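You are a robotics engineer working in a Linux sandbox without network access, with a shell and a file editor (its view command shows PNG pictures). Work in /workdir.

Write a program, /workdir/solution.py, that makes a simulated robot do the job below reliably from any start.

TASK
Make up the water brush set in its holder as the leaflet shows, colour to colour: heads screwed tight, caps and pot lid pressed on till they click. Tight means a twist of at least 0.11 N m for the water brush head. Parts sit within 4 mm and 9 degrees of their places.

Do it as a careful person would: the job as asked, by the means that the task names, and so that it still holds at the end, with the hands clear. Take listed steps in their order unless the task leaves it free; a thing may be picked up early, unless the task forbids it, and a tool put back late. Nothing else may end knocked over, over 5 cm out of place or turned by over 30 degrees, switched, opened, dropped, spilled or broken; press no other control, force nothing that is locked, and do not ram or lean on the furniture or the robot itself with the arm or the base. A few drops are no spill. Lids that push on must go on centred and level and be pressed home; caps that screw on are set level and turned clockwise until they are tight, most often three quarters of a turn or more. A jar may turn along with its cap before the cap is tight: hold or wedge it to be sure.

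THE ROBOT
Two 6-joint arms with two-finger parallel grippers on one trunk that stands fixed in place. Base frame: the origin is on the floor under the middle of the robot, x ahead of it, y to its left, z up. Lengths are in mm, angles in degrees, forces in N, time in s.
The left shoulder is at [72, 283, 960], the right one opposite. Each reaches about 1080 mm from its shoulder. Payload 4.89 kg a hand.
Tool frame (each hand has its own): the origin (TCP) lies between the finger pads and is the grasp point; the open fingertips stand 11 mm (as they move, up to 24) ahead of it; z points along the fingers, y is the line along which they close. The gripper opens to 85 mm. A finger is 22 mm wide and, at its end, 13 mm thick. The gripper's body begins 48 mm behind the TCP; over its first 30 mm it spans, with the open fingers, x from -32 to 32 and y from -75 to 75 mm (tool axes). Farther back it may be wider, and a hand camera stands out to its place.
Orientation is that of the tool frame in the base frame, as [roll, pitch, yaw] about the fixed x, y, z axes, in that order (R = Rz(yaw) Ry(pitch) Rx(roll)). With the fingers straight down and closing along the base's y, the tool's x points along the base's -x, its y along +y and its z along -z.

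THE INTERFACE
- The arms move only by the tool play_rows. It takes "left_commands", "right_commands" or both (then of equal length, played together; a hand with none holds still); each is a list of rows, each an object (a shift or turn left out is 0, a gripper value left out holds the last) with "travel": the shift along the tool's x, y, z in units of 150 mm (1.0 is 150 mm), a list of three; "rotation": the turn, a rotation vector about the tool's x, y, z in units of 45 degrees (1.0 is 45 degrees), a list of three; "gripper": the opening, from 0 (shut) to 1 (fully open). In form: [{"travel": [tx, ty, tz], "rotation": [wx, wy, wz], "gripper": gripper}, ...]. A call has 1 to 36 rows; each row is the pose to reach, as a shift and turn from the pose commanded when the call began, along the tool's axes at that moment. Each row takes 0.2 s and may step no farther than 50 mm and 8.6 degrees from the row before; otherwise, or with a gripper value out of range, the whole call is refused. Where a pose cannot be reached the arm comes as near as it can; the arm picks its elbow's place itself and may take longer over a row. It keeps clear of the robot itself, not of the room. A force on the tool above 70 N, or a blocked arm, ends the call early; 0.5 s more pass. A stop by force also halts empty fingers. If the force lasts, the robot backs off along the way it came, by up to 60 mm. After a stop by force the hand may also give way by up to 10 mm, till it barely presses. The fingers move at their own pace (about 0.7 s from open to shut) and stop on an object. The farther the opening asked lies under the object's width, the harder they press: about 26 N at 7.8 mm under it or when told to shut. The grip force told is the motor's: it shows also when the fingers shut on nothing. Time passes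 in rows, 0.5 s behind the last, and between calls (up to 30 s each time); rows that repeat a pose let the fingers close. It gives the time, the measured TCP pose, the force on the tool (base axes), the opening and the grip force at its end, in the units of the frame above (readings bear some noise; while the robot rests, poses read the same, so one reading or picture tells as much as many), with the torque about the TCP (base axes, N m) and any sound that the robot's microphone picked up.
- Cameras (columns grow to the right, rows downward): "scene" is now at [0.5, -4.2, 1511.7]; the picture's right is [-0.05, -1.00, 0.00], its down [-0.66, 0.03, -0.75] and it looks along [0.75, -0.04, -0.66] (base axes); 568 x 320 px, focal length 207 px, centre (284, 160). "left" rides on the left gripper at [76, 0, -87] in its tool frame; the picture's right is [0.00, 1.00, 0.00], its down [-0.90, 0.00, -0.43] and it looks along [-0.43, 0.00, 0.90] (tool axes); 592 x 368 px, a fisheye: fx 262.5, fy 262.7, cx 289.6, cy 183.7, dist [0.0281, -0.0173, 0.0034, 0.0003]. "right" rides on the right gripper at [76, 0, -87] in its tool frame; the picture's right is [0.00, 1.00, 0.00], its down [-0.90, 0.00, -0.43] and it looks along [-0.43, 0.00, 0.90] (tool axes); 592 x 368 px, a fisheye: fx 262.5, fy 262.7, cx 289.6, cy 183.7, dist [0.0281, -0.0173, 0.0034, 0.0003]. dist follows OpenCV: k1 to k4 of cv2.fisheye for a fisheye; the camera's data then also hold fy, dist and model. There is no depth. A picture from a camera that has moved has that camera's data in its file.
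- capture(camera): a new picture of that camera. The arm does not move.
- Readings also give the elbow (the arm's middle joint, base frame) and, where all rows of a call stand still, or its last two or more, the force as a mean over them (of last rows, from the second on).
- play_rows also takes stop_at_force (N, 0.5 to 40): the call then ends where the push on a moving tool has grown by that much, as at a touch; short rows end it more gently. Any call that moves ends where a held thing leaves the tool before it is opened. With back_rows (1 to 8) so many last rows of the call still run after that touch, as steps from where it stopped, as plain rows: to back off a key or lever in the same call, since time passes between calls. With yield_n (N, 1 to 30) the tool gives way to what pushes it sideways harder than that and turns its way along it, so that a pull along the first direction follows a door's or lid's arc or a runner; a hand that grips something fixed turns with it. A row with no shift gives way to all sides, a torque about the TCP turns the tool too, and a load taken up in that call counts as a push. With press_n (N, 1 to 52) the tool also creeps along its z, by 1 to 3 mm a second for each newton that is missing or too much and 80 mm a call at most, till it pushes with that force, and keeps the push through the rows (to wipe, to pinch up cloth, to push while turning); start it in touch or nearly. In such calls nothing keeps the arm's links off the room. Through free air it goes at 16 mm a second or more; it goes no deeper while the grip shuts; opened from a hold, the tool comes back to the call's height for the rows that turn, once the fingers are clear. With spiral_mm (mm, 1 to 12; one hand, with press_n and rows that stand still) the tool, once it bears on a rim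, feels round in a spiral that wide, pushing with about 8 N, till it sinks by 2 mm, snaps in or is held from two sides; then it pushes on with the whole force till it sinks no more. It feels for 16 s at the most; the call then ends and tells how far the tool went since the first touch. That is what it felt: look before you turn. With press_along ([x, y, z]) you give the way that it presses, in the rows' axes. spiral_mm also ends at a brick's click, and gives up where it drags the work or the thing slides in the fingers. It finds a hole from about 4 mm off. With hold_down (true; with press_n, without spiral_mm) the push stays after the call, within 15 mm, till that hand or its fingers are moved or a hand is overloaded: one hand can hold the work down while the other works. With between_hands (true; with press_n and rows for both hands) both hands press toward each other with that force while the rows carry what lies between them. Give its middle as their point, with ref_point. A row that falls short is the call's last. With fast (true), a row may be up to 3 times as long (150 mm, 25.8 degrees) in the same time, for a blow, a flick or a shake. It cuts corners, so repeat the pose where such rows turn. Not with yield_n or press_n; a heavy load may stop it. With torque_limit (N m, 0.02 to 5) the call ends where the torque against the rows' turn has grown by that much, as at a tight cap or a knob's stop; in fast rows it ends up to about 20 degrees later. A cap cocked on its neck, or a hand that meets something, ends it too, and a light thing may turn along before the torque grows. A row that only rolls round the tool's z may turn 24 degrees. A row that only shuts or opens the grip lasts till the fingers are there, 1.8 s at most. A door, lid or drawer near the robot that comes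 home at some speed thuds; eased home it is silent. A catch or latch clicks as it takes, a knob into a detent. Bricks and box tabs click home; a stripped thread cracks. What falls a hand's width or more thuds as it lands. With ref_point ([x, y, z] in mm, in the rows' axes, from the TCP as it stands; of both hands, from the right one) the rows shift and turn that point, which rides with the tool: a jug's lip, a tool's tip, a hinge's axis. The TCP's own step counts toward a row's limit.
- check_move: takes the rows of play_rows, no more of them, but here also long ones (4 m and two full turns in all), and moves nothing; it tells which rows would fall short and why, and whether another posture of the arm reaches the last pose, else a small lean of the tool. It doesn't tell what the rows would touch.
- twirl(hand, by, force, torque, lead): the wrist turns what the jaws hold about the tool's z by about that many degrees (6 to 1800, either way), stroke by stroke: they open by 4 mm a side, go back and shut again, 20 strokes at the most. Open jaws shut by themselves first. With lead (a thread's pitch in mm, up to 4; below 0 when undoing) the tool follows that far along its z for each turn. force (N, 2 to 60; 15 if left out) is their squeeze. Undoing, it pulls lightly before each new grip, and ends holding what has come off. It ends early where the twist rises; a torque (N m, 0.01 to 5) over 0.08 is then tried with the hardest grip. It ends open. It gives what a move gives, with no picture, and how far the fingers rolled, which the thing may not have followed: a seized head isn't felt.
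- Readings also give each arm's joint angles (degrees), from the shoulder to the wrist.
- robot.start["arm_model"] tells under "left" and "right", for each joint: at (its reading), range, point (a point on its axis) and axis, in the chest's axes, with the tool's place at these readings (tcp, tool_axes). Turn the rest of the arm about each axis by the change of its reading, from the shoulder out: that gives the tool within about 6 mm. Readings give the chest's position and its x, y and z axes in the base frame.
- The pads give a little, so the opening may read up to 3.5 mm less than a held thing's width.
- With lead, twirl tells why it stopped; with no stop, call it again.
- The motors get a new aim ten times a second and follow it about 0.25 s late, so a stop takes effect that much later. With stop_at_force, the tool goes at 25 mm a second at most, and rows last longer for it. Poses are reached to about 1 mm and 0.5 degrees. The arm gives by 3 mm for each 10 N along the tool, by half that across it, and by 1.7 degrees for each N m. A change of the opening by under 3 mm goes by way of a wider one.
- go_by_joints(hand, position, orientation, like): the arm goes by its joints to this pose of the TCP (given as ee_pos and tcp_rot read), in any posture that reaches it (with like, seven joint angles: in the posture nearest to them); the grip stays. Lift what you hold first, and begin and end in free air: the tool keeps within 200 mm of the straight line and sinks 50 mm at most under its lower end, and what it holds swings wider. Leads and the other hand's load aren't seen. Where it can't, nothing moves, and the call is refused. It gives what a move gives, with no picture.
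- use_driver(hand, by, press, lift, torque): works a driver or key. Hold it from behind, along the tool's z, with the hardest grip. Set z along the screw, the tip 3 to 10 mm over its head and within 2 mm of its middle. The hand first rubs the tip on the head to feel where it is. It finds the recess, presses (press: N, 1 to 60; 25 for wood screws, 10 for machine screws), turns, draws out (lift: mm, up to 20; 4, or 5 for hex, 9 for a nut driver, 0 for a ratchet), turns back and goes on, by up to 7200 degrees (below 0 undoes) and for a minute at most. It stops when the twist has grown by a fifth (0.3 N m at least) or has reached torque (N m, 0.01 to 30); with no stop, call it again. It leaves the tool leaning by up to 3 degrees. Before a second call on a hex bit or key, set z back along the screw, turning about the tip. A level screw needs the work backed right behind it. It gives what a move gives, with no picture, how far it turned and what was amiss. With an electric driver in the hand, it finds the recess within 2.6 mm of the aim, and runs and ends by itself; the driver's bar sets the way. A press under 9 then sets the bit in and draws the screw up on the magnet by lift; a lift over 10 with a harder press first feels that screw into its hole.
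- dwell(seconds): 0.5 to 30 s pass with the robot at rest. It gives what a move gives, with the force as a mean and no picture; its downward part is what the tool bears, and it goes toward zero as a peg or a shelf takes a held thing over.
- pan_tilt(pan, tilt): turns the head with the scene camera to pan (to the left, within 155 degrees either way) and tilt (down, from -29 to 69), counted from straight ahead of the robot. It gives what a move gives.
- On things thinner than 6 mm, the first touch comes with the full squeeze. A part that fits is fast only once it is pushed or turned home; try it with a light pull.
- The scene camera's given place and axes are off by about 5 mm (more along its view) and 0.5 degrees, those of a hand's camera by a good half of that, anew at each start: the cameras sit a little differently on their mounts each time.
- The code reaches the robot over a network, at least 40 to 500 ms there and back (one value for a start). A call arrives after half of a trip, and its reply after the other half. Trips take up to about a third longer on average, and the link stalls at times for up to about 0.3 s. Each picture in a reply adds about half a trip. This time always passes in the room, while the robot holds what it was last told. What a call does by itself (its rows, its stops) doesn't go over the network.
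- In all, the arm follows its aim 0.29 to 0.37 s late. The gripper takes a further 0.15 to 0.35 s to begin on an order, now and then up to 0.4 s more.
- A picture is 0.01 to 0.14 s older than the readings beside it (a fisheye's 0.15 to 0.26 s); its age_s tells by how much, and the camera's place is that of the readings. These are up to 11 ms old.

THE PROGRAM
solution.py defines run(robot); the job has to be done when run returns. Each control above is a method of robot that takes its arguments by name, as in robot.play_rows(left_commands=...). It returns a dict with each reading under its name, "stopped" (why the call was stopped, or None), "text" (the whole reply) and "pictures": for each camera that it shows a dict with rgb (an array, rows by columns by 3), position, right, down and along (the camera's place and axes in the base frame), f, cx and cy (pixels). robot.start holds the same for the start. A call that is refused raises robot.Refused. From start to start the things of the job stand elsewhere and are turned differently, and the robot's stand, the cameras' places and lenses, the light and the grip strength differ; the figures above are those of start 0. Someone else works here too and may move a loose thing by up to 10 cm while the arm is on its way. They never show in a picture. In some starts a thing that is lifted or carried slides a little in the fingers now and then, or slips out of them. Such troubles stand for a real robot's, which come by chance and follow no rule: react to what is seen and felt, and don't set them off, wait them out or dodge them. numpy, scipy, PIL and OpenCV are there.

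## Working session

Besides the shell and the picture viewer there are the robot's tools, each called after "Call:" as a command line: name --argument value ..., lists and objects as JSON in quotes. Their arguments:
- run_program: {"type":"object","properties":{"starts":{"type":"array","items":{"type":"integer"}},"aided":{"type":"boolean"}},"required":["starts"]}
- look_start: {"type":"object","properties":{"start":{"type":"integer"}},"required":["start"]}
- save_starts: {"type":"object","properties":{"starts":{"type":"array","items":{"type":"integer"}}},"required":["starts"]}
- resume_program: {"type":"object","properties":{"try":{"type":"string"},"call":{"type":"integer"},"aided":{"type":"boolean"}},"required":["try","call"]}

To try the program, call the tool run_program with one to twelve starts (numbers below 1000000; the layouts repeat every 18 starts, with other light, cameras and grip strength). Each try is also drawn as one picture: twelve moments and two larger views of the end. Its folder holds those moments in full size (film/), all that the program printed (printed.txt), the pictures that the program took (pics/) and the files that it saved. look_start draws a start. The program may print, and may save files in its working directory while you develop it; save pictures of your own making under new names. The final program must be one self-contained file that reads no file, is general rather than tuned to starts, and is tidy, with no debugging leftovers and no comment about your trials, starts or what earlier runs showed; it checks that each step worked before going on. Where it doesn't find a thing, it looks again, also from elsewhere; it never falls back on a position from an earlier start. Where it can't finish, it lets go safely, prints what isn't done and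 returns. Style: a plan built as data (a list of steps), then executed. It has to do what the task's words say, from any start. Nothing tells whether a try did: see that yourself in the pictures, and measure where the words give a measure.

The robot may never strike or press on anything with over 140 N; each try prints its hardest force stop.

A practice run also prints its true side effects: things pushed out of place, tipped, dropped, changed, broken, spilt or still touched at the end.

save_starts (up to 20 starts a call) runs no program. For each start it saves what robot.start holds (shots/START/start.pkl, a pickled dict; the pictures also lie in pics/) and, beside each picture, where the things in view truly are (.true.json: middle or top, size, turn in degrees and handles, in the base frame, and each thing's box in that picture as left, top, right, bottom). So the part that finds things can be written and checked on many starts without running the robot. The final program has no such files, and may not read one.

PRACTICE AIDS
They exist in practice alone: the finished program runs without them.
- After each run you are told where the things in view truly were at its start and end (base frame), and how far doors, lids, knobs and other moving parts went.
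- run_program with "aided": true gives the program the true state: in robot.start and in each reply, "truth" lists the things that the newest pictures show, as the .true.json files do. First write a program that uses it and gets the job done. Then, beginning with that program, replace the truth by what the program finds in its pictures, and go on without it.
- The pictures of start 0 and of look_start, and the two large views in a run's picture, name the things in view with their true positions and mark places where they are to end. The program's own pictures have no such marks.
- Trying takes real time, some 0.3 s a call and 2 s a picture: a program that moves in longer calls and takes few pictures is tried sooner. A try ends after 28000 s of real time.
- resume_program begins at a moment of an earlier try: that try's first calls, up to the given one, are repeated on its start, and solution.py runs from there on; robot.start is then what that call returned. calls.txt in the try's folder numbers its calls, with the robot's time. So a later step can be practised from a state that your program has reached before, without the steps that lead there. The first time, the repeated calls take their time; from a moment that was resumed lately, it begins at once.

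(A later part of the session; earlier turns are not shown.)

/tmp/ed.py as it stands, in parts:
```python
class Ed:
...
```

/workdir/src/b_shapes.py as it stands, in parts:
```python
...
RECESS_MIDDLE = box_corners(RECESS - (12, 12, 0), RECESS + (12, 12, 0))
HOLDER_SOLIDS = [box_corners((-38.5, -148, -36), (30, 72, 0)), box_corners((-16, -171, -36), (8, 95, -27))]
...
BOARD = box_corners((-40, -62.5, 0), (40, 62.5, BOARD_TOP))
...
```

```bash
cd /workdir && cat src/e_bench.py src/f_handle.py
```

```text
# ---------------------------------------------------------------- free space

CLUTTER_HEIGHT, FAR_END = 28.0, box_corners((-300, 400, 0), (100, 690, 85))
HOVER, FLYING_HEIGHT, HOME = 60.0, 55.0, 3.0


class Room:
    """The free space over the table: a height map of the things on it, with the leaflet behind."""

    LOW, SIZE = vec(-450, -600, -HOLDER_HEIGHT), (600, 1300)

    def __init__(self, holder, bodies, leaflet):
        self.origin, self.leaflet = holder.pose[:3, 3] + self.LOW, leaflet - self.LOW[0]
        heights = np.zeros(self.SIZE, np.uint8)
        for body in sorted((body - self.origin for body in bodies), key=lambda body: body[:, 2].max()):
            hull = cv2.convexHull(np.int32(body[:, 1::-1] + 0.5))
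            cv2.fillConvexPoly(heights, hull, int(np.clip(body[:, 2].max() + 0.5, 1, 255)))
        self.levels = [(top, cv2.distanceTransform(np.uint8(heights < top), cv2.DIST_L2, 5))
                       for top in np.unique(heights)[1:]]

    def clearance(self, points):
        """The least distance of these points from anything; room below them counts threefold."""
        x, y, z = (points - self.origin).T
        cells = np.ravel_multi_index((np.int32(x + 0.5), np.int32(y + 0.5)), self.SIZE, mode="clip")
        squares = min((distance.take(cells) ** 2 + 9 * np.maximum(z - top, 0) ** 2).min()
                      for top, distance in self.levels)
        return min(np.sqrt(squares) - 0.5, (self.leaflet + LEAFLET_SLOPE * z - x).min())

    def flies(self, points):
        """Whether these points are well above the table and all that is on it."""
        return points[:, 2].min() > self.origin[2] + FLYING_HEIGHT and self.clearance(points - 8 * Z) > 6


# ---------------------------------------------------------------- the bench

# Where the hands look from: (place, heading, lean). The survey's places count from the holder.
LOOKOUTS = [("right", (700, -20, 1000), 0, 20), ("left", (700, 170, 1000), 0, 20),
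            ("right", (700, -210, 1000), 0, 20), ("left", (620, 20, 1050), 0, 12),
            ("right", (800, 0, 1020), 15, 30)]
SURVEY = [("right", (-130, -200, 130), 0, 5), ("right", (-90, -190, 130), -80, 0),
          ("right", (-60, -80, 90), 50, 42), ("right", (-70, -50, 110), 85, 0), ("right", (-90, -20, 110), 0, 8),
          ("left", (-130, 290, 130), 0, 5), ("left", (-90, 200, 130), 80, 0), ("left", (-60, 10, 90), -50, 42),
          ("left", (-70, 0, 110), -85, 0), ("left", (-130, 130, 130), 0, 5), ("left", (-60, -20, 100), 20, 12)]
SURVEY_SHIFTS = [vec(0, 0, 0), vec(-45, 55, 10), vec(-25, -55, 25)]


@dataclass
class Load:
    """A part in a hand: its pose in the tool frame, and the tool pose at which it was taken."""
    arm: Arm
    part: Part
    hold: np.ndarray
    source: np.ndarray

    @property
    def foot(self):
        return carry(self.arm.pose, self.hold[:3, 3])


class Bench:
    """The robot at its table, and what it knows of the things there."""

    def __init__(self, robot):
        self.robot = robot
        self.arms = {name: Arm(robot, name) for name in ("right", "left")}
        self.cameras = {arm: Camera() for arm in self.arms.values()}
        self.parts = [Part(kind, colour) for kind in (BARREL, CAP, HEAD) for colour in COLOURS]
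        self.parts += [Part(LID, "yellow"), Part(POT, "white")]
        self.holder = self.seen = self.load = self.working = None
        self.fixtures, self.plan, self.table_area, self.calibrated = [], [], None, False

    def part(self, kind, colour=None):
        return next(part for part in self.parts if part.kind is kind and colour in (None, part.colour))

    @property
    def table(self):
        return self.holder.pose[2, 3] - HOLDER_HEIGHT

    def room(self, *without):
        """The free space, were these parts not there. No part stands behind the leaflet's foot."""
        bodies = [carry(self.holder.pose, body) for body in HOLDER_SOLIDS + [FAR_END]] + self.fixtures
        bodies += [body for part in self.parts if part.pose is not None and part not in without
                   for body in part.solids]
        depths = [part.middle[0] - self.holder.pose[0, 3] + 25 for part in without if part.pose is not None]
        return Room(self.holder, bodies, max(depths + [LEAFLET_FOOT]))

    def look(self, arm):
        reply = self.robot.capture(camera=arm.name)
        record(self, arm, reply)  #DEV
        return View(self.cameras[arm], reply["pictures"][arm.name], arm.pose, arm.gap)

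    def travel(self, arm, goal, gap=None, settle=0):
        """Takes the hand, with its load, from one pose in free air to another, no higher than needed."""
        if self.working is not arm:
            self.park()
            self.working = arm
        room, points = self.room(), hand_skin(round(max(arm.gap, gap or 0)))
        if self.load:
            points = np.vstack([points, carry(self.load.hold, self.load.part.kind.skin)])
        step, start = 25.0 if self.load else 40.0, arm.pose
        for level in min(start[2, 3], goal[2, 3]) + np.arange(0, 260, 12):
            over = [arm.within_reach(shifted(p, max(level - p[2, 3], 0) * Z)) for p in (start, goal)]
            if all(room.flies(carry(arm.within_reach(p), points)) for p in arm.line(*over, 15.0)):
                path = arm.line(start, over[0], step) + arm.line(*over, step) + arm.line(over[1], goal, step)
                sabotage(self, arm, path)  #DEV
                arm.play([arm.within_reach(p) for p in path] + [goal] * settle, gap)
                return
        raise Setback(f"no free way for the {arm.name} arm")

    def park(self):
        if self.working:
            self.travel(self.working, self.working.rest)
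            self.working = None

    def find_holder(self):
        for arm in self.arms.values():
            arm.move(arm.rest)
        for name, place, heading, lean in LOOKOUTS:
            arm = self.arms[name]
            arm.move(arm.within_reach(pose(place, attitude(heading, lean)), 25), settle=3)
            self.holder = spot_holder(self.look(arm))
            if self.holder:
                self.working = arm
                return
            arm.move(arm.rest)
        raise Setback("the holder is nowhere to be seen")

    def look_round(self, shift):
        room, views = self.room(), []
        for name, offset, heading, lean in SURVEY:
            arm = self.arms[name]
            goal = arm.within_reach(pose(self.holder.pose[:3, 3] + offset + shift, attitude(heading, lean)), 25)
            while not room.flies(carry(goal, hand_skin(FULL_GAP))):
                goal = arm.within_reach(shifted(goal, vec(-5, 0, 10)), 25)
            self.travel(arm, goal, FULL_GAP, settle=3)
            views.append(self.look(arm))
        return views

    def survey(self):
        """Finds all parts, looking again from elsewhere if one is missing."""
        for shift in SURVEY_SHIFTS:
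            self.seen = None
            views = self.look_round(shift)
            self.calibrated = self.calibrated or (calibrate(self.holder, views) or 0) > 0.6
            if self.calibrated:
                self.seen = Survey(self.holder, views)
                self.chart_parts()
                self.chart_fixtures()
                if all(part.pose is not None for part in self.parts):
                    return
        if not self.calibrated:
            raise Setback("the holder's place is unclear")

    def chart_parts(self):
        """A part that has been handled is looked for on its seat first, unless another one covers it."""
        covered = [part for step in self.plan if step.part.placed for part in step.stack]
        handled = [step for step in self.plan if step.begun and step.part not in covered]
        for step in handled:
            step.part.pose = on_seat(step.part, step.seat(self), self.seen.views)
        seated = covered + [step.part for step in handled if step.part.pose is not None]
        for part in seated:
            self.seen.take_out(part)
        for part in self.parts:
            if part not in seated:
                part.placed = False
                found = self.seen.locate(part)
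                part.pose = part.pose if found is None else found
                log('found', part, None if found is None else part.middle, round(self.seen.score, 2), off(part))  #DEV
        for step in handled:
            step.review(self)

    def chart_fixtures(self):
        seen = self.seen
        board = [] if seen.board is None else [carry(seen.board, body) for body in [BOARD] + PEGS]
        known = [carry(self.holder.pose, body) for body in HOLDER_SOLIDS] + board
        known += [body for part in self.parts if part.pose is not None for body in part.solids]
        self.fixtures = board + [np.c_[points[:, :2], np.full(len(points), self.table + CLUTTER_HEIGHT)]
                                 for points in seen.strangers(known)]
        if self.table_area is None:
            covered = carry(inverse(self.holder.pose), np.vstack(known))
            self.table_area = covered.min(0), covered.max(0)


def on_seat(part, seat, views):
    """The pose of a part that stands on its seat or not quite down on it, or None."""
    kind, best = part.kind, (0.28, None)
    patches = Part(kind, part.colour, placed=True).patches(seat)
    views = nearest_views(views, seat[:3, 3] + kind.body_length * Z)
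    for height in (0, 4, 8) if views else ():
        where, match = fit(patches, shifted(seat, height * Z), views, (0.7, 0.7, 3, 0.7, 0.7, 0.01))
        if match and kind is not POT:
            inside = solid([(kind.body_length - depth, kind.depth / 2 - 3) for depth in (3, 6, 9)])
            match *= min(consensus(views, [part.colour], carry(where, inside)).mean() / 0.4, 1)
        log('   on_seat', part, height, where[:3, 3] - seat[:3, 3], where[:2, 2] * 57.3, match)  #DEV
        if match and where[2, 3] > seat[2, 3] - 3.5:
            best = max(best, (match, where), key=lambda rival: rival[0])
    return best[1]


# ---------------------------------------------------------------- ways to hold a part

@dataclass(frozen=True)
class Handling:
    """How a kind of part is held and set in place. Heights count from its foot or from its seat."""
    lean: float     # of the hand that holds it upright
    height: float   # of the pads' lowest edge then
    behind: float   # how far that edge is behind the part's axis
    lying: float    # where along a lying part it is held to be raised
    slack: float    # how much wider than the part the fingers open
    mouth: float    # the height at which it can first meet something
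    landing: float  # the height that it gets below once it has found its way


HANDLING = {BARREL: Handling(45, 52, 11, 66, 10, 28, 3), HEAD: Handling(25, 2.5, 4, 11, 10, 7.5, 6),
            CAP: Handling(25, 11, 14, 26, 10, 31, 3.5), POT: Handling(15, 24, 8, 36, 12, 14, 3),
            LID: Handling(12, 2, 9, 6, 11, 8, 4)}
RAISING_LEAN, MOST_LEAN = 45.0, 62.0
HEADINGS = sorted(range(-170, 181, 10), key=abs)
AMPLE, ENOUGH, SCANT, NEARBY = 9.0, 2.5, 0.5, 35.0
SKEWS = (20, -20, 90, 40, -40)
TACTICS = [(0, ENOUGH), *product(SKEWS, [2 * ENOUGH]), (0, SCANT), *product(SKEWS, [SCANT])]
IN_FINGERS, SLIDE_PIXELS = (2, 0.3, 2, 0.01, 3, 0.01), 3.2


def standing_grasp(kind, foot, heading):
    how = HANDLING[kind]
    return pinch(foot + how.height * Z - how.behind * toward(heading), heading, how.lean, kind.width)


def lying_grasp(kind, where, distance, heading, lean, behind=0.0, camera_up=False):
    """The pads reach down past the part's axis, but not as far as its lowest point."""
    point = carry(where, distance * Z)
    point[2] = max(point[2] - 6.5, carry(where, kind.body)[:, 2].min() + 1.3)
    return pinch(point - behind * toward(heading), heading, lean, kind.width, camera_up)


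def fetching_grasps(kind, where):
    """Tool poses from which the part can go straight to its seat."""
    how = HANDLING[kind]
    if tilt(where) > UPRIGHT:
        lean = min(tilt(where) / 2, RAISING_LEAN)
        return [lying_grasp(kind, where, how.lying, bearing(-where[:, 2]), lean, camera_up=True)]
    headings = bearing(where[:, 0]) + vec(0, 180) if kind is BARREL else HEADINGS
    return [standing_grasp(kind, carry(where, how.height * Z) - how.height * Z, heading) for heading in headings]


def shifting_grasps(kind, where, skew):
    """Tool poses from which the part can be set down elsewhere.

    A lying part may be askew to the pads. One that is upside down is taken so that it can be laid on its side."""
    if UPRIGHT < tilt(where) < LYING:
        spots = [kind.length / 2] if skew == 90 else kind.body_length * vec(0.5, 0.35, 0.65, 0.2, 0.8)
        slants = ((0, 11), (15, 9), (30, 4), (0, 17), (45, 0))
        return [lying_grasp(kind, where, spot, bearing(way * where[:, 2]) + skew, lean, behind, camera_up)
                for spot, (lean, behind), camera_up, way in product(spots, slants, (False, True), (1, -1))]
    if skew:
        return []
    if tilt(where) > UPRIGHT:
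        headings = HEADINGS if tilt(where) > INVERTED else [bearing(-where[:, 2])]
        return [lying_grasp(kind, where, kind.body_length / 2, heading, RAISING_LEAN, camera_up=camera_up)
                for camera_up, heading in product((True, False), headings)]
    point = carry(where, HANDLING[kind].height * Z)
    return fetching_grasps(kind, where) + [
        pinch(point - behind * toward(heading), heading, lean, kind.width)
        for (lean, behind), heading in product(((0, 11), (0, 17), (15, 15.5)), HEADINGS) if kind is not BARREL]


def opening(kind, skew=0):
    """The gap with which the fingers come down round a part that is this much askew to the pads."""
    cos, sin, _ = np.abs(toward(skew))
    span = min(kind.length * sin + kind.width * cos, (kind.width + 2 * PAD_HALF_WIDTH * sin) / (cos + 1e-9))
    return round(span + HANDLING[kind].slack)


def hold_of(tool, where):
    """A part's pose in the tool frame, once the fingers have turned it square and centred it between them."""
    hold = inverse(tool) @ where
    if abs(hold[1, 2]) > 0.9:
        return hold
    axis, pinched = unit(hold[:3, 2] * (1, 0, 1)), -hold[:3, 3] @ hold[:3, 2]
    return pose(carry(hold, pinched * Z) * (1, 0, 1) - pinched * axis, np.c_[np.cross(Y, axis), Y, axis])


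def seating_grasps(kind, seat, hold):
    """Tool poses that put a part, held like this, on its seat."""
    return [seat @ pose(rotation=turn(heading * Z)) @ inverse(hold)
            for heading in ((0, 180) if kind is BARREL else HEADINGS)]


def lift_off(kind):
    """How far the hand rises from a part that stands in its place."""
    return kind.length - HANDLING[kind].height + 15


def margin(arm, room, tool, gap, rise=HOVER):
    """The room round the open hand at this pose, if the arm can come straight down to it."""
    if gap > FULL_GAP or 180 - tilt(tool) > MOST_LEAN or not arm.reaches(tool, shifted(tool, rise * Z)):
        return -np.inf
    return min(np.floor(2 * room.clearance(carry(tool, hand_skin(gap)))) / 2, AMPLE)


def roomiest(arm, room, tools, gap, rise=HOVER):
    """The first of these poses with the greatest margin, as (margin, pose)."""
    best = (-np.inf, None)
    for tool in tools:
        best = max(best, (margin(arm, room, tool, gap, rise), tool), key=lambda rival: rival[0])
        if best[0] == AMPLE:
            break
    return best


# ---------------------------------------------------------------- taking and leaving parts

def nearest_arms(bench, point):
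    return sorted(bench.arms.values(), key=lambda arm: np.linalg.norm(point - arm.root))


def grip_part(bench, arm, part, grasp):
    """Comes down from above onto a grasp and shuts the fingers on the part."""
    if arm.feel(grasp, force=6, step=5):
        raise Setback(f"something is in the way of the {part}")
    arm.trim(grasp, fingertip(part.kind.width) * Z, tolerance=0.6)
    bench.load = Load(arm, part, hold_of(arm.pose, part.pose), arm.pose)
    arm.grip(0)
    log('gripped', part, arm.name, arm.gap, arm.reading('gripper_force'))  #DEV
    check_load(bench)


def check_load(bench):
    load = bench.load
    if load.arm.gap < load.part.kind.depth - 4:
        bench.load = None
        raise Setback(f"the {load.part} is not in the fingers")


def check_hold(bench):
    """Looks whether the load has slid in the fingers."""
    load, view = bench.load, bench.look(bench.load.arm)
    expected, ends = view.tool @ load.hold, [0 * Z, load.part.kind.body_length * Z]
    where, _ = fit(load.part.patches(expected), expected, [view], IN_FINGERS, view.tool[:3, :3],
                   reaches=(14, 9, 6, 4, 3, 2, 2))
    slide = np.abs(view.project(carry(where, ends)) - view.project(carry(expected, ends))).max()
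    log('in hand 1', held_off(bench), 'slide', slide, 'match', _)  #DEV
    if slide > SLIDE_PIXELS:
        load.hold = hold_of(view.tool, where)
        raise Setback(f"the {load.part} has slid in the fingers")


def pick_up(bench, arm, part, grasp, gap):
    """Makes sure from close by where the part is, takes it and lifts it."""
    bench.travel(arm, shifted(grasp, HOVER * Z), gap, settle=3)
    where, match = fit(part.patches(part.pose), part.pose, [bench.look(arm)], SLIDING)
    log('hover', part, arm.name, 'match', match, 'moved', where[:3, 3] - part.pose[:3, 3], 'before', off(part), 'after', off(part, where))  #DEV
    if match is not None and match < 0.4:
        part.pose = None
        raise Setback(f"the {part} is no longer where it was")
    grasp, part.pose = where @ inverse(part.pose) @ grasp, where
    grip_part(bench, arm, part, grasp)
    part.pose = None
    arm.rise(HOVER)


def put_down(bench, tool):
    """Sets the load down at this tool pose and lets go of it."""
    arm, part, hold = bench.load.arm, bench.load.part, bench.load.hold
    bench.travel(arm, shifted(tool, HOVER * Z))
    arm.feel(shifted(tool, 12 * Z), force=4, step=5) or arm.feel(shifted(tool, -3 * Z), force=3, step=2)
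    part.pose, bench.load = arm.pose @ hold, None
    log('put down', part, 'height', (arm.pose - tool)[2, 3])  #DEV
    arm.grip(max(opening(part.kind), arm.gap + 9))
    arm.rise(HOVER)
    if part.pose[2, 3] > (tool @ hold)[2, 3] + 4:
        raise Setback(f"the {part} came down on something")
    part.pose = resting(part.kind, part.pose, bench.seen.support_under(part.middle))


def plan_seating(bench, step, arm, hold):
    kind = step.part.kind
    return roomiest(arm, bench.room(step.part, *step.stack), seating_grasps(kind, step.seat(bench), hold),
                    opening(kind), max(lift_off(kind), HANDLING[kind].mouth + 15))


def plan_fetch(bench, step):
    """The best way to take the part straight to its seat, as (margin, arm, grasp)."""
    part, room, best = step.part, bench.room(step.part), (-np.inf, None, None)
    for arm in nearest_arms(bench, part.middle):
        spare, grasp = roomiest(arm, room, fetching_grasps(part.kind, part.pose), opening(part.kind))
        if spare > best[0] and plan_seating(bench, step, arm, hold_of(grasp, part.pose))[0] >= ENOUGH:
            best = (spare, arm, grasp)
    return best


def free_spots(bench, part, room):
    """Poses on open table for a part, standing if it nearly does so now, else lying; the nearest come first."""
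    kind, stands, (low, high) = part.kind, tilt(part.pose) < LEANING and part.kind is not BARREL, bench.table_area
    spots = [carry(bench.holder.pose, (x, y, 0))
             for x, y in product(*(np.arange(a + 25, b - 25, 15) for a, b in zip(low[:2], high[:2])))]
    for spot in sorted(spots, key=lambda spot: np.linalg.norm(spot - part.middle)):
        for heading in range(-120, 121, 15):
            where = resting(kind, along(Z if stands else -toward(heading), spot, kind), bench.table)
            where = swung(where, spot, heading * stands)
            if room.clearance(carry(where, kind.skin)) > AMPLE:
                yield where


def distance_between(part, where, other):
    """How far the part, at this pose, is from another one."""
    return cdist(carry(where, part.kind.skin), carry(other.pose, other.kind.skin)).min()


def plan_shift(bench, step, skew, least, wanted):
    """A way to move a step's part to where it can be fetched from and is not in the way of the wanted part.

    Gives the arm, the grasp and the tool pose at the new spot."""
    part, kind, room, gap = step.part, step.part.kind, bench.room(step.part), opening(step.part.kind, skew)
    takes = [(*roomiest(arm, room, shifting_grasps(kind, part.pose, skew), gap), arm)
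             for arm in nearest_arms(bench, part.middle)]
    takes = sorted((take for take in takes if take[0] >= least), key=lambda take: -take[0])
    spots = list(free_spots(bench, part, room)) if takes else []
    if not spots:
        return None
    usual = hold_of(fetching_grasps(kind, spots[0])[0], spots[0])
    seaters = [arm for arm in bench.arms.values() if plan_seating(bench, step, arm, usual)[0] >= ENOUGH]
    for needed, (spare, grasp, arm), where in product((AMPLE, 2 * ENOUGH), takes, spots):
        hold = hold_of(grasp, part.pose)
        tool = min((where @ pose(rotation=turn(spin * Z)) @ inverse(hold) for spin in (0, 180)),
                   key=lambda p: round(p[2, 2], 1))
        if (margin(arm, room, tool, gap) >= needed
                and any(roomiest(seater, room, fetching_grasps(kind, where), opening(kind))[0] >= needed
                        for seater in seaters)
                and (part is wanted or distance_between(part, where, wanted) > NEARBY)):
            log('shift', part, arm.name, 'skew', skew, 'margin', spare, needed, 'from', part.middle, 'to', carry(where, kind.body_length / 2 * Z), round(bearing(-where[:, 2])))  #DEV
            return arm, grasp, tool
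    return None


def make_way(bench, wanted, spare):
    """Moves the wanted part to a better spot or, if it is hemmed in, a loose part next to it.

    Only grasps with more than the spare margin count. Tells whether it moved something."""
    loose = {step: distance_between(step.part, step.part.pose, wanted) for step in bench.plan
             if not step.part.placed and step.part.pose is not None}
    near = sorted((step for step in loose if loose[step] < NEARBY), key=loose.get)
    for (skew, least), step in product(TACTICS, near):
        shift = least > spare and (step.part is wanted or not skew) and plan_shift(bench, step, skew, least, wanted)
        if shift:
            arm, grasp, tool = shift
            pick_up(bench, arm, step.part, grasp, opening(step.part.kind, skew))
            put_down(bench, tool)
            return True
    return False
```

```bash
cd /workdir && cat src/g_steps.py src/h_dev.py dev/build.py; cat /tmp/ed.py
```

```text
# ---------------------------------------------------------------- the actions

POKES = [vec(0, 0, 0)] + [radius * toward(heading) for radius, apart in ((0.9, 60), (1.8, 40))
                          for heading in range(0, 360, apart)]
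TIGHT, THREAD_LEAD, MOST_TURNS = 0.11, 1.5, 6
TWIST_SURETY = ((1, 0.05), (3, 0.03), (8, 0.01))  # the fewer the readings, the more their mean must be over
HOME_FORCE = 30.0
PATIENCE = 8


def fetch(bench, step):
    """Takes the part into a hand in such a way that it can go on its seat."""
    if step.part.placed:
        return
    if step.part.pose is None:
        raise Setback(f"the {step.part} is nowhere to be seen")
    for shifts_left in (4, 3, 2, 1, 0):
        spare, arm, grasp = plan_fetch(bench, step)
        log('fetch', step.part, spare, arm and arm.name, None if grasp is None else round(bearing(grasp[:, 2])))  #DEV
        if spare >= ENOUGH or not (shifts_left and make_way(bench, step.part, spare)):
            break
    if spare < SCANT:
        raise Setback(f"there is no way to take the {step.part}")
    pick_up(bench, arm, step.part, grasp, opening(step.part.kind))


def set_in_place(bench, step):
    """Lowers the part onto its seat, feeling round for the way in if it meets a rim."""
    if step.part.placed:
        return
    load, how, seat = bench.load, HANDLING[step.part.kind], step.seat(bench)
    arm = load.arm
    spare, tool = plan_seating(bench, step, arm, load.hold)
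    if spare < SCANT:
        raise Setback(f"there is no room to set the {step.part} in place")
    bench.travel(arm, shifted(tool, (how.mouth + 15) * Z), settle=3)
    log('above seat, margin', spare, 'heading', round(bearing(tool[:, 2])))  #DEV
    check_load(bench)
    if abs(arm.gap - step.part.kind.width) > 2.5:
        raise Setback(f"the {step.part} is askew in the fingers")
    if step.setbacks < PATIENCE // 2:
        check_hold(bench)
    arm.sounds = ""
    for poke in POKES:
        over, under = shifted(tool, poke + (how.mouth + 3) * Z), shifted(tool, poke - 4.5 * Z)
        arm.move(over, step=8)
        arm.trim(over, load.hold[:3, 3])
        arm.feel(under, force=3, step=1.2)
        if how.landing < load.foot[2] - seat[2, 3] < how.mouth - 6:
            log('   rubs at', load.foot - seat[:3, 3])  #DEV
            arm.feel(under, force=8, step=1.2)
        height = load.foot[2] - seat[2, 3]
        log('   poke', poke[:2], 'foot', load.foot - seat[:3, 3], arm.sounds.split())  #DEV
        if height < -HOME:
            break
        if height < how.landing:
            step.part.pose, step.part.placed = arm.pose @ load.hold, True
            return
    raise Setback(f"the {step.part} does not find its seat")


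def press_home(bench, step):
    """Pushes the part down until it clicks or will go no farther."""
    part = step.part
    if part.fast:
        return
    if not bench.load:
        room, tools = bench.room(part, *step.stack), fetching_grasps(part.kind, part.pose)
        spare, grasp, arm = max(((*roomiest(arm, room, tools, opening(part.kind), lift_off(part.kind)), arm)
                                 for arm in bench.arms.values()), key=lambda take: take[0])
        if spare < SCANT:
            raise Setback(f"there is no room to press the {part}")
        bench.travel(arm, shifted(grasp, lift_off(part.kind) * Z), opening(part.kind))
        grip_part(bench, arm, part, grasp)
        arm.sounds = ""
    arm = bench.load.arm
    for _ in range(24):
        clicked = "snap" in arm.sounds
        arm.play([shifted(arm.pose, -1.5 * Z)] * 2)
        log('   press', bench.load.foot - step.seat(bench)[:3, 3], arm.reading('wrist_force'), arm.sounds.split())  #DEV
        if clicked or arm.reading("wrist_force")[2] > HOME_FORCE:
            part.fast = True
            return
    raise Setback(f"the {part} does not click")


def let_go(bench, step):
    """Opens the hand, rises and looks whether the part stands on its seat."""
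    if bench.load:
        arm, part, bench.load = bench.load.arm, step.part, None
        arm.grip(opening(part.kind))
        arm.rise(lift_off(part.kind), settle=3)
        where = on_seat(part, step.seat(bench), [bench.look(arm)])
        log('let go', part, off(part), None if where is None else off(part, where), 'seat', off(part, step.seat(bench)))  #DEV
        if where is None:
            raise Setback(f"the {part} is not on its seat")
        part.pose = where


def plan_stroke(bench, step):
    """The arm that can turn the part farthest at one go, and the headings of that stroke, clockwise."""
    part, room = step.part, bench.room(step.part, *step.stack)
    best = (None, [])
    for arm in nearest_arms(bench, part.middle):
        stroke = []
        for heading in range(110, -111, -5):
            grasp = standing_grasp(part.kind, step.seat(bench)[:3, 3], heading)
            free = margin(arm, room, grasp, opening(part.kind), lift_off(part.kind) + 5) >= 2 * ENOUGH
            stroke = stroke + [heading] if free else []
            best = max(best, (arm, stroke), key=lambda rival: len(rival[1]))
    arm, stroke = best
    if len(stroke) < 6:
        raise Setback(f"there is no room to turn the {part}")
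    surplus = max(len(stroke) - 19, 0) // 2
    return arm, stroke[surplus:len(stroke) - surplus]


def twist(arm, axis):
    """The torque about a vertical axis that resists a clockwise turn."""
    torques = []
    for _ in range(6):
        arm.wait()
        lever = (arm.pose[:3, 3] - axis) / 1000
        torques.append(arm.reading("moment")[2] + np.cross(lever, arm.reading("mean force"))[2])
    log('      torques', np.array(torques) * 100, 'force', arm.reading('mean force'), 'moment', arm.reading('moment'))  #DEV
    return np.mean(torques)


def screw_tight(bench, step):
    """Turns the head clockwise, stroke by stroke, until it resists with the twist that is asked."""
    part, seat = step.part, step.seat(bench)[:3, 3]
    if part.fast:
        return
    arm, stroke = plan_stroke(bench, step)
    log('stroke', arm.name, stroke[0], stroke[-1])  #DEV
    height, turned = float(np.clip(part.pose[2, 3] - seat[2], 0, 4.5)), 0
    way_back = [*np.linspace(stroke[-1], stroke[0], int(len(stroke) / 1.5) + 2)[1:], stroke[0]]

    def grasp(heading):
        sunk = THREAD_LEAD * (turned + stroke[0] - heading) / 360
        return standing_grasp(part.kind, seat + (max(height - sunk, 0) + 0.7) * Z, heading)

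    bench.travel(arm, shifted(grasp(stroke[0]), lift_off(part.kind) * Z), opening(part.kind))
    grip_part(bench, arm, part, grasp(stroke[0]))
    while turned < 360 * MOST_TURNS:
        arm.play([grasp(heading) for heading in stroke[1:]], torque_limit=0.12)
        heading, twists = bearing(arm.pose[:, 2]), [0] * 8
        while heading > stroke[-1] + 2:
            twists.append(twist(arm, seat))
            log('   twist', f"{twists[-1]:.3f}", 'at', round(heading), 'turned', round(turned + stroke[0] - heading), arm.sounds.split())  #DEV
            if any(np.mean(twists[-count:]) > TIGHT + surety for count, surety in TWIST_SURETY):
                part.fast = True
                return
            heading -= np.clip(30 * (TIGHT + 0.055 - twists[-1]), 1.5, 4)
            arm.move(grasp(heading))
        turned += stroke[0] - stroke[-1]
        arm.grip(opening(part.kind))
        arm.play([grasp(heading) for heading in way_back])
        arm.grip(0)
        check_load(bench)
    raise Setback(f"the {part} does not get tight")


def check_home(bench, step):
    part = step.part
    if part.pose[2, 3] - step.seat(bench)[2, 3] > HOME:
        raise Setback(f"the {part} is not right down on its seat")


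# ---------------------------------------------------------------- the plan

@dataclass(eq=False)
class Step:
    """A part, its seat and the actions that put it there.

    The seat lies at a height over a place of the holder, on top of the parts in the stack."""
    part: Part
    place: np.ndarray
    height: float
    stack: tuple
    actions: tuple
    begun: bool = False
    setbacks: int = 0

    @property
    def done(self):
        return self.part.placed and (self.part.fast or not self.stack)

    def seat(self, bench):
        seat = bench.holder.pose @ pose(self.place + self.height * Z)
        if self.stack and self.stack[-1].placed:
            base = self.stack[-1]
            seat[:2, 3] = carry(base.pose, base.kind.body_length * Z)[:2]
        return seat

    def review(self, bench):
        """Takes over from the part's pose, as seen afresh, how far the step has got."""
        part = self.part
        miss = np.full(3, np.inf) if part.pose is None else part.pose[:3, 3] - self.seat(bench)[:3, 3]
        near = np.hypot(*miss[:2]) < 4 and abs(miss[2]) < HANDLING[part.kind].landing
        part.placed = near and tilt(part.pose) < UPRIGHT
        part.fast = part.fast and part.placed and miss[2] < HOME
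        log('review', part, miss, part.placed, part.fast)  #DEV


def make_plan(bench):
    """The leaflet's steps. The middle brush comes first, while there is most room round it."""
    stand = (fetch, set_in_place, let_go, check_home)
    screw_on = (fetch, set_in_place, let_go, screw_tight, let_go, check_home)
    press_on = (fetch, set_in_place, press_home, let_go, check_home)
    sockets = sorted(zip(SOCKETS, bench.holder.colours), key=lambda socket: abs(socket[0][1]))
    brushes = [(socket, *(bench.part(kind, colour) for kind in (BARREL, HEAD, CAP))) for socket, colour in sockets]
    pot, lid = bench.part(POT), bench.part(LID)
    return ([Step(barrel, socket, 0, (), stand) for socket, barrel, _, _ in brushes]
            + [Step(head, socket, 78.5, (barrel,), screw_on) for socket, barrel, head, _ in brushes]
            + [Step(cap, socket, 94.5, (barrel, head), press_on) for socket, barrel, head, cap in brushes]
            + [Step(pot, RECESS, 0, (), stand), Step(lid, RECESS, 34, (pot,), press_on)])


def attempt(action, *arguments):
    """Tells whether an action worked, and reports what went wrong if it did not."""
    try:
        action(*arguments)
    except Exception as trouble:
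        print(f"Setback: {trouble}.")
        log_trouble(trouble)  #DEV
        return False
    return True


def put_back(bench):
    bench.load.arm.rise(HOVER / 2)
    put_down(bench, bench.load.source)


def free_hands(bench):
    """Leaves the hands empty and above the work. A loose part goes back to where it was taken."""
    arm, load = bench.working, bench.load
    if load and not load.part.placed and arm.gap > load.part.kind.depth - 4:
        attempt(put_back, bench)
    load, bench.load = bench.load, None
    if load or arm and not bench.room().flies(carry(arm.pose, hand_skin(round(arm.gap)))):
        arm.grip(arm.gap + 9)
        arm.rise(HOVER)


def perform(bench, steps):
    """Goes through the actions of these steps, as far as they work."""
    for step in steps:
        step.begun = True
        if not all(attempt(action, bench, step) for action in step.actions):
            step.setbacks += 1
            return
        log('DONE', step.part)  #DEV


def carry_out(bench):
    """Works through the plan. A fresh look follows each setback, and a last one the last step."""
    for _ in range(3 * PATIENCE):
        if attempt(free_hands, bench) and attempt(bench.survey):
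            to_do = [step for step in bench.plan if not step.done]
            to_do = only(to_do)  #DEV
            if not to_do or to_do[0].setbacks >= PATIENCE:
                return
            perform(bench, to_do)


def run(robot):
    bench = Bench(robot)
    begin(bench)  #DEV
    if attempt(bench.find_holder):
        bench.plan = make_plan(bench)
        carry_out(bench)
        attempt(free_hands, bench)
        attempt(bench.park)
    finish(bench)  #DEV
    undone = [str(step.part) for step in bench.plan if not step.done] if bench.plan else ["the whole set"]
    print(f"Not done: {', '.join(undone)}." if undone else "The water brush set is made up.")


import pickle, time, os
DEBUG = False
RECORDS, LATEST = [], {'truth': None, 'bench': None}
TRUE_NAMES = {'barrel': 'water brush barrel', 'head': 'water brush head', 'cap': 'water brush cap', 'lid': 'water pot lid', 'pot': 'water pot'}
np.set_printoptions(precision=1, suppress=True, linewidth=200)


LOGFILE = None


def begin(bench):
    global LOGFILE
    LOGFILE = open('log.txt', 'w')
    LATEST['bench'] = bench


def now():
    b = LATEST['bench']
    return max(a.reply.get('time', 0) for a in b.arms.values()) if b else 0


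def log(*items):
    print(f"[{now():.0f} #{len(RECORDS)}]", *(round(float(i), 2) if isinstance(i, (float, np.floating)) else i for i in items), file=LOGFILE, flush=True)


def record(bench, arm, reply):
    LATEST['truth'] = reply.get('truth')
    LATEST.setdefault('pool', []).append(reply.get('truth') or [])
    L = bench.load
    pic = {k: v for k, v in reply['pictures'][arm.name].items() if k != 'rgb'}
    RECORDS.append(dict(cam=arm.name, tool=arm.pose, gap=arm.gap, truth=reply.get('truth'), time=now(), pic=pic, mount=bench.cameras[arm].mount,
                        load=L and (L.part.kind.name, L.part.colour, L.hold),
                        parts=[(p.kind.name, p.colour, p.pose, p.placed) for p in bench.parts],
                        holder=bench.holder and (bench.holder.pose, bench.holder.colours)))
    pickle.dump(RECORDS, open('records.pkl', 'wb'))


def true_one(kind, centre):
    for T in LATEST.get('pool', [])[::-1][:11]:
        T = [t for t in T if t['name'] == TRUE_NAMES[kind.name] and np.linalg.norm(centre - t['centre']) < 30]
        if T:
            return min(T, key=lambda t: np.linalg.norm(centre - t['centre']))


def off(part, where=None):
    where = part.pose if where is None else where
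    if where is None:
        return ''
    c = carry(where, part.kind.length / 2 * Z)
    t = true_one(part.kind, c)
    return '' if t is None else f"<off {c - t['centre']} tilt {np.degrees(np.arccos(min(where[2, 2], 1))):.0f}/{t['tilt']} z {t['foot_top_z']}>"


def held_off(bench):
    L = bench.load
    return off(L.part, L.arm.pose @ L.hold)


def finish(bench):
    log('finished')


def log_trouble(trouble):
    import traceback
    log('SETBACK', trouble, '' if isinstance(trouble, Setback) else 'EXCEPTION ' + traceback.format_exc())


import random
DROPS = ['pot', 'pot', 'lid', 'lid']
ONLY = ('pot', 'lid')


def only(steps):
    return [s for s in steps if not ONLY or s.part.kind.name in ONLY]


def sabotage(bench, arm, path):
    L = bench.load
    if L and L.part.kind.name in DROPS and np.linalg.norm((path[-1] @ L.hold)[:2, 3] - next(s for s in bench.plan if s.part is L.part).seat(bench)[:2, 3]) < 5:
        DROPS.remove(L.part.kind.name)
        n = random.randint(max(1, len(path) // 5), max(1, 2 * len(path) // 3))
        arm.play([arm.within_reach(p) for p in path[:n]])
        if L.part.kind in (POT, LID):
            arm.rise(25)
            now_ = arm.pose; lean = 180 - tilt(now_)
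            goal = pose(now_[:3, 3], attitude(bearing(-now_[:3, 0]) if lean < 1 else bearing(now_[:, 2]), random.choice((-45, -40, 55))))
            if arm.reaches(goal): arm.move(goal)
        log('DROPPING', L.part, 'foot', L.foot, 'tilt', round(tilt(arm.pose @ L.hold)))
        arm.grip(arm.gap + 12); arm.grip(0)
        next(s for s in bench.plan if s.part is L.part).setbacks -= 1
        raise Setback('dropped on purpose')
import glob,sys,re
final='final' in sys.argv
out=''
for f in sorted(glob.glob('/workdir/src/[a-z]_*.py')):
    if final and 'dev' in f.split('/')[-1]: continue
    s=open(f).read()
    if final: s=''.join(l for l in s.splitlines(True) if not l.rstrip().endswith('#DEV'))
    out+=s
open('/workdir/solution.py','w').write(out)
compile(out,'solution.py','exec'); print(len(out.splitlines()),'lines')
class Ed:
    def __init__(s,p): s.p='/workdir/'+p; s.s=open(s.p).read()
    def __enter__(s): return s
    def __exit__(s,t,*a):
        if t is None: open(s.p,'w').write(s.s)
    def __call__(s,a,b,n=1):
        assert s.s.count(a)==n,(s.s.count(a),a); s.s=s.s.replace(a,b)
    def between(s,a,b,new):
        i=s.s.index(a); j=s.s.index(b,i) if b else len(s.s); s.s=s.s[:i]+new+s.s[j:]
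```

```bash
cd /workdir && sed -i "s/^DROPS = .*/DROPS = []/; s/^ONLY = .*/ONLY = ()/" src/h_dev.py && python dev/build.py && cp -r src /tmp/src_021 && cat dev/t6.py && cat dev/brief.py && nproc && ls; awk 'length>120 && !/#DEV/ {print FILENAME": "FNR": "length}' src/[a-g]*.py
```

```text
1639 lines
# offline planning through all steps with a fake robot
exec(open('dev/lib.py').read())
class Fake:
    Refused=KeyError
    def __init__(s): s.start=pickle.load(open('shots/0/start.pkl','rb'))
W=pickle.load(open('dev/surveys.pkl','rb'))
K={k.name:k for k in (BARREL,HEAD,CAP,POT,LID)}
def setpose(arm,p):
    arm.reply=dict(arm.reply); arm.reply[arm.name+'_ee_pos']=p[:3,3]; arm.reply[arm.name+'_tcp_rot']=Rotation.from_matrix(p[:3,:3]).as_euler('xyz',degrees=True)
def play(self,poses,gap=None,**k):
    prev=self.pose
    for p in poses:
        d=inverse(prev)@p; assert np.linalg.norm(d[:3,3])<48 and np.linalg.norm(turn_of(d[:3,:3]))<8.3,(d[:3,3],turn_of(d[:3,:3])); prev=p
        assert abs(self.posture(p)[3])<175,self.posture(p)
    play.rows+=len(poses); play.top=max(play.top,max(p[2,3] for p in poses))
    setpose(self,poses[-1])
    if gap is not None: self.reply[self.name+'_finger_gap']=gap
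Arm.play=play
def make(s):
    w=W[s]; b=Bench(Fake()); b.holder=Holder(*w['holder'])
    for (k,c,p),part in zip(w['parts'],b.parts): part.pose=p
    board=[carry(w['board'],x) for x in [BOARD]+PEGS]
    b.fixtures=board+[np.c_[p[:,:2],np.full(len(p),b.table+28)] for p in w['strangers']]
    known=[carry(b.holder.pose,x) for x in HOLDER_SOLIDS]+board+[x for p in b.parts for x in p.solids]
    c=carry(inverse(b.holder.pose),np.vstack(known)); b.table_area=c.min(0),c.max(0)
    for a in b.arms.values(): setpose(a,a.rest)
    b.plan=make_plan(b); return b
def pick_up(b,arm,part,grasp,gap):
    b.travel(arm,shifted(grasp,HOVER*Z),gap); b.load=Load(arm,part,hold_of(grasp,part.pose),grasp); part.pose=None
def put_down(b,tool):
    b.travel(b.load.arm,shifted(tool,HOVER*Z)); b.load.part.pose=tool@b.load.hold; b.load=None
lines=[]
def log(*a): lines.append(' '.join(str(x) for x in a))
if __name__=='__main__':
  for s in [int(a) for a in sys.argv[1:]] or S:
    b=make(s); t=time.time(); print('=====',s,b.holder.pose[:3,3].round())
    for step in b.plan:
        lines.clear(); play.rows=play.top=0
        try:
            fetch(b,step); L=b.load
            sp,tool=plan_seating(b,step,L.arm,L.hold); b.travel(L.arm,shifted(tool,(HANDLING[step.part.kind].mouth+15)*Z))
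            log('| seat',sp,round(bearing(tool[:,2])))
            step.part.pose=tool@L.hold; step.part.placed=True; b.load=None; setpose(L.arm,shifted(tool,lift_off(step.part.kind)*Z))
            if step.part.kind is HEAD:
                a,st=plan_stroke(b,step); log('| stroke',a.name,st[0],st[-1])
        except Setback as e: log('SETBACK',e); b.load=None
        print(' ; '.join(lines).replace(str(step.part),'*'),'|',step.part,play.rows,round(play.top))
    print('time',round(time.time()-t))
import sys,re,glob
pat=sys.argv[1]; keys=sys.argv[2] if len(sys.argv)>2 else 'SETBACK|poke|twist|in hand 1'
for f in sorted(glob.glob(f'/workdir/runs/{pat}/log.txt')):
    print('=====',f.split('/')[-2])
    for l in open(f):
        if re.search(keys,l): print(l.rstrip()[:170])
2
dev
pics
runs
shots
solution.py
src
start0
src/b_shapes.py: 37: 122
src/d_find.py: 153: 121
```

```bash
cd /workdir && timeout 560 python dev/t6.py > /tmp/t6.txt 2>&1; grep -c fetch /tmp/t6.txt; grep -n "SETBACK\|Error\|Traceback" /tmp/t6.txt; grep -c shift /tmp/t6.txt; grep "=====\|time" /tmp/t6.txt | paste - - | head -20; grep -o "fetch \* [-0-9.inf]* " /tmp/t6.txt | sort | uniq -c
```

```text
132
37
===== 1 [941. -20. 776.]	time 33
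===== 2 [891. -20. 776.]	time 32
===== 3 [841. -20. 776.]	time 32
===== 4 [891. -20. 776.]	time 32
===== 5 [841. -70. 776.]	time 34
===== 6 [891. -20. 776.]	time 37
===== 8 [890.  30. 776.]	time 36
===== 9 [891. -20. 776.]	time 36
===== 12 [841.  30. 776.]	time 45
===== 13 [891. -20. 776.]	time 34
===== 14 [891. -70. 776.]	time 30
===== 15 [891. 130. 776.]	time 33
      1 fetch * -0.5 
      1 fetch * -36.0 
      1 fetch * -46.0 
     34 fetch * -inf 
      1 fetch * 2.5 
      1 fetch * 3.5 
      2 fetch * 4.5 
      3 fetch * 5.5 
      2 fetch * 7.0 
      1 fetch * 7.5 
      1 fetch * 8.5 
    121 fetch * 9.0 
```

```bash
cd /workdir && python - <<'EOF'
exec(open('/tmp/ed.py').read())
with Ed('src/b_shapes.py') as r:
    r("""        return np.vstack([np.linspace(a, b, int((b - a)[0, 2] / 4) + 2).reshape(-1, 3) for a, b in zip(rings, rings[1:])])
""","""        return np.vstack([np.linspace(a, b, int((b - a)[0, 2] / 4) + 2).reshape(-1, 3)
                          for a, b in zip(rings, rings[1:])])
""")
with Ed('src/d_find.py') as r:
    r("""        for where, box in ((self.holder.pose, RECESS_MIDDLE), (self.holder.pose, HOLDER_SOLIDS[0]), (self.board, BOARD)):
""","""        holder = self.holder.pose
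        for where, box in ((holder, RECESS_MIDDLE), (holder, HOLDER_SOLIDS[0]), (self.board, BOARD)):
""")
EOF
python dev/build.py
```

```text
1641 lines
```

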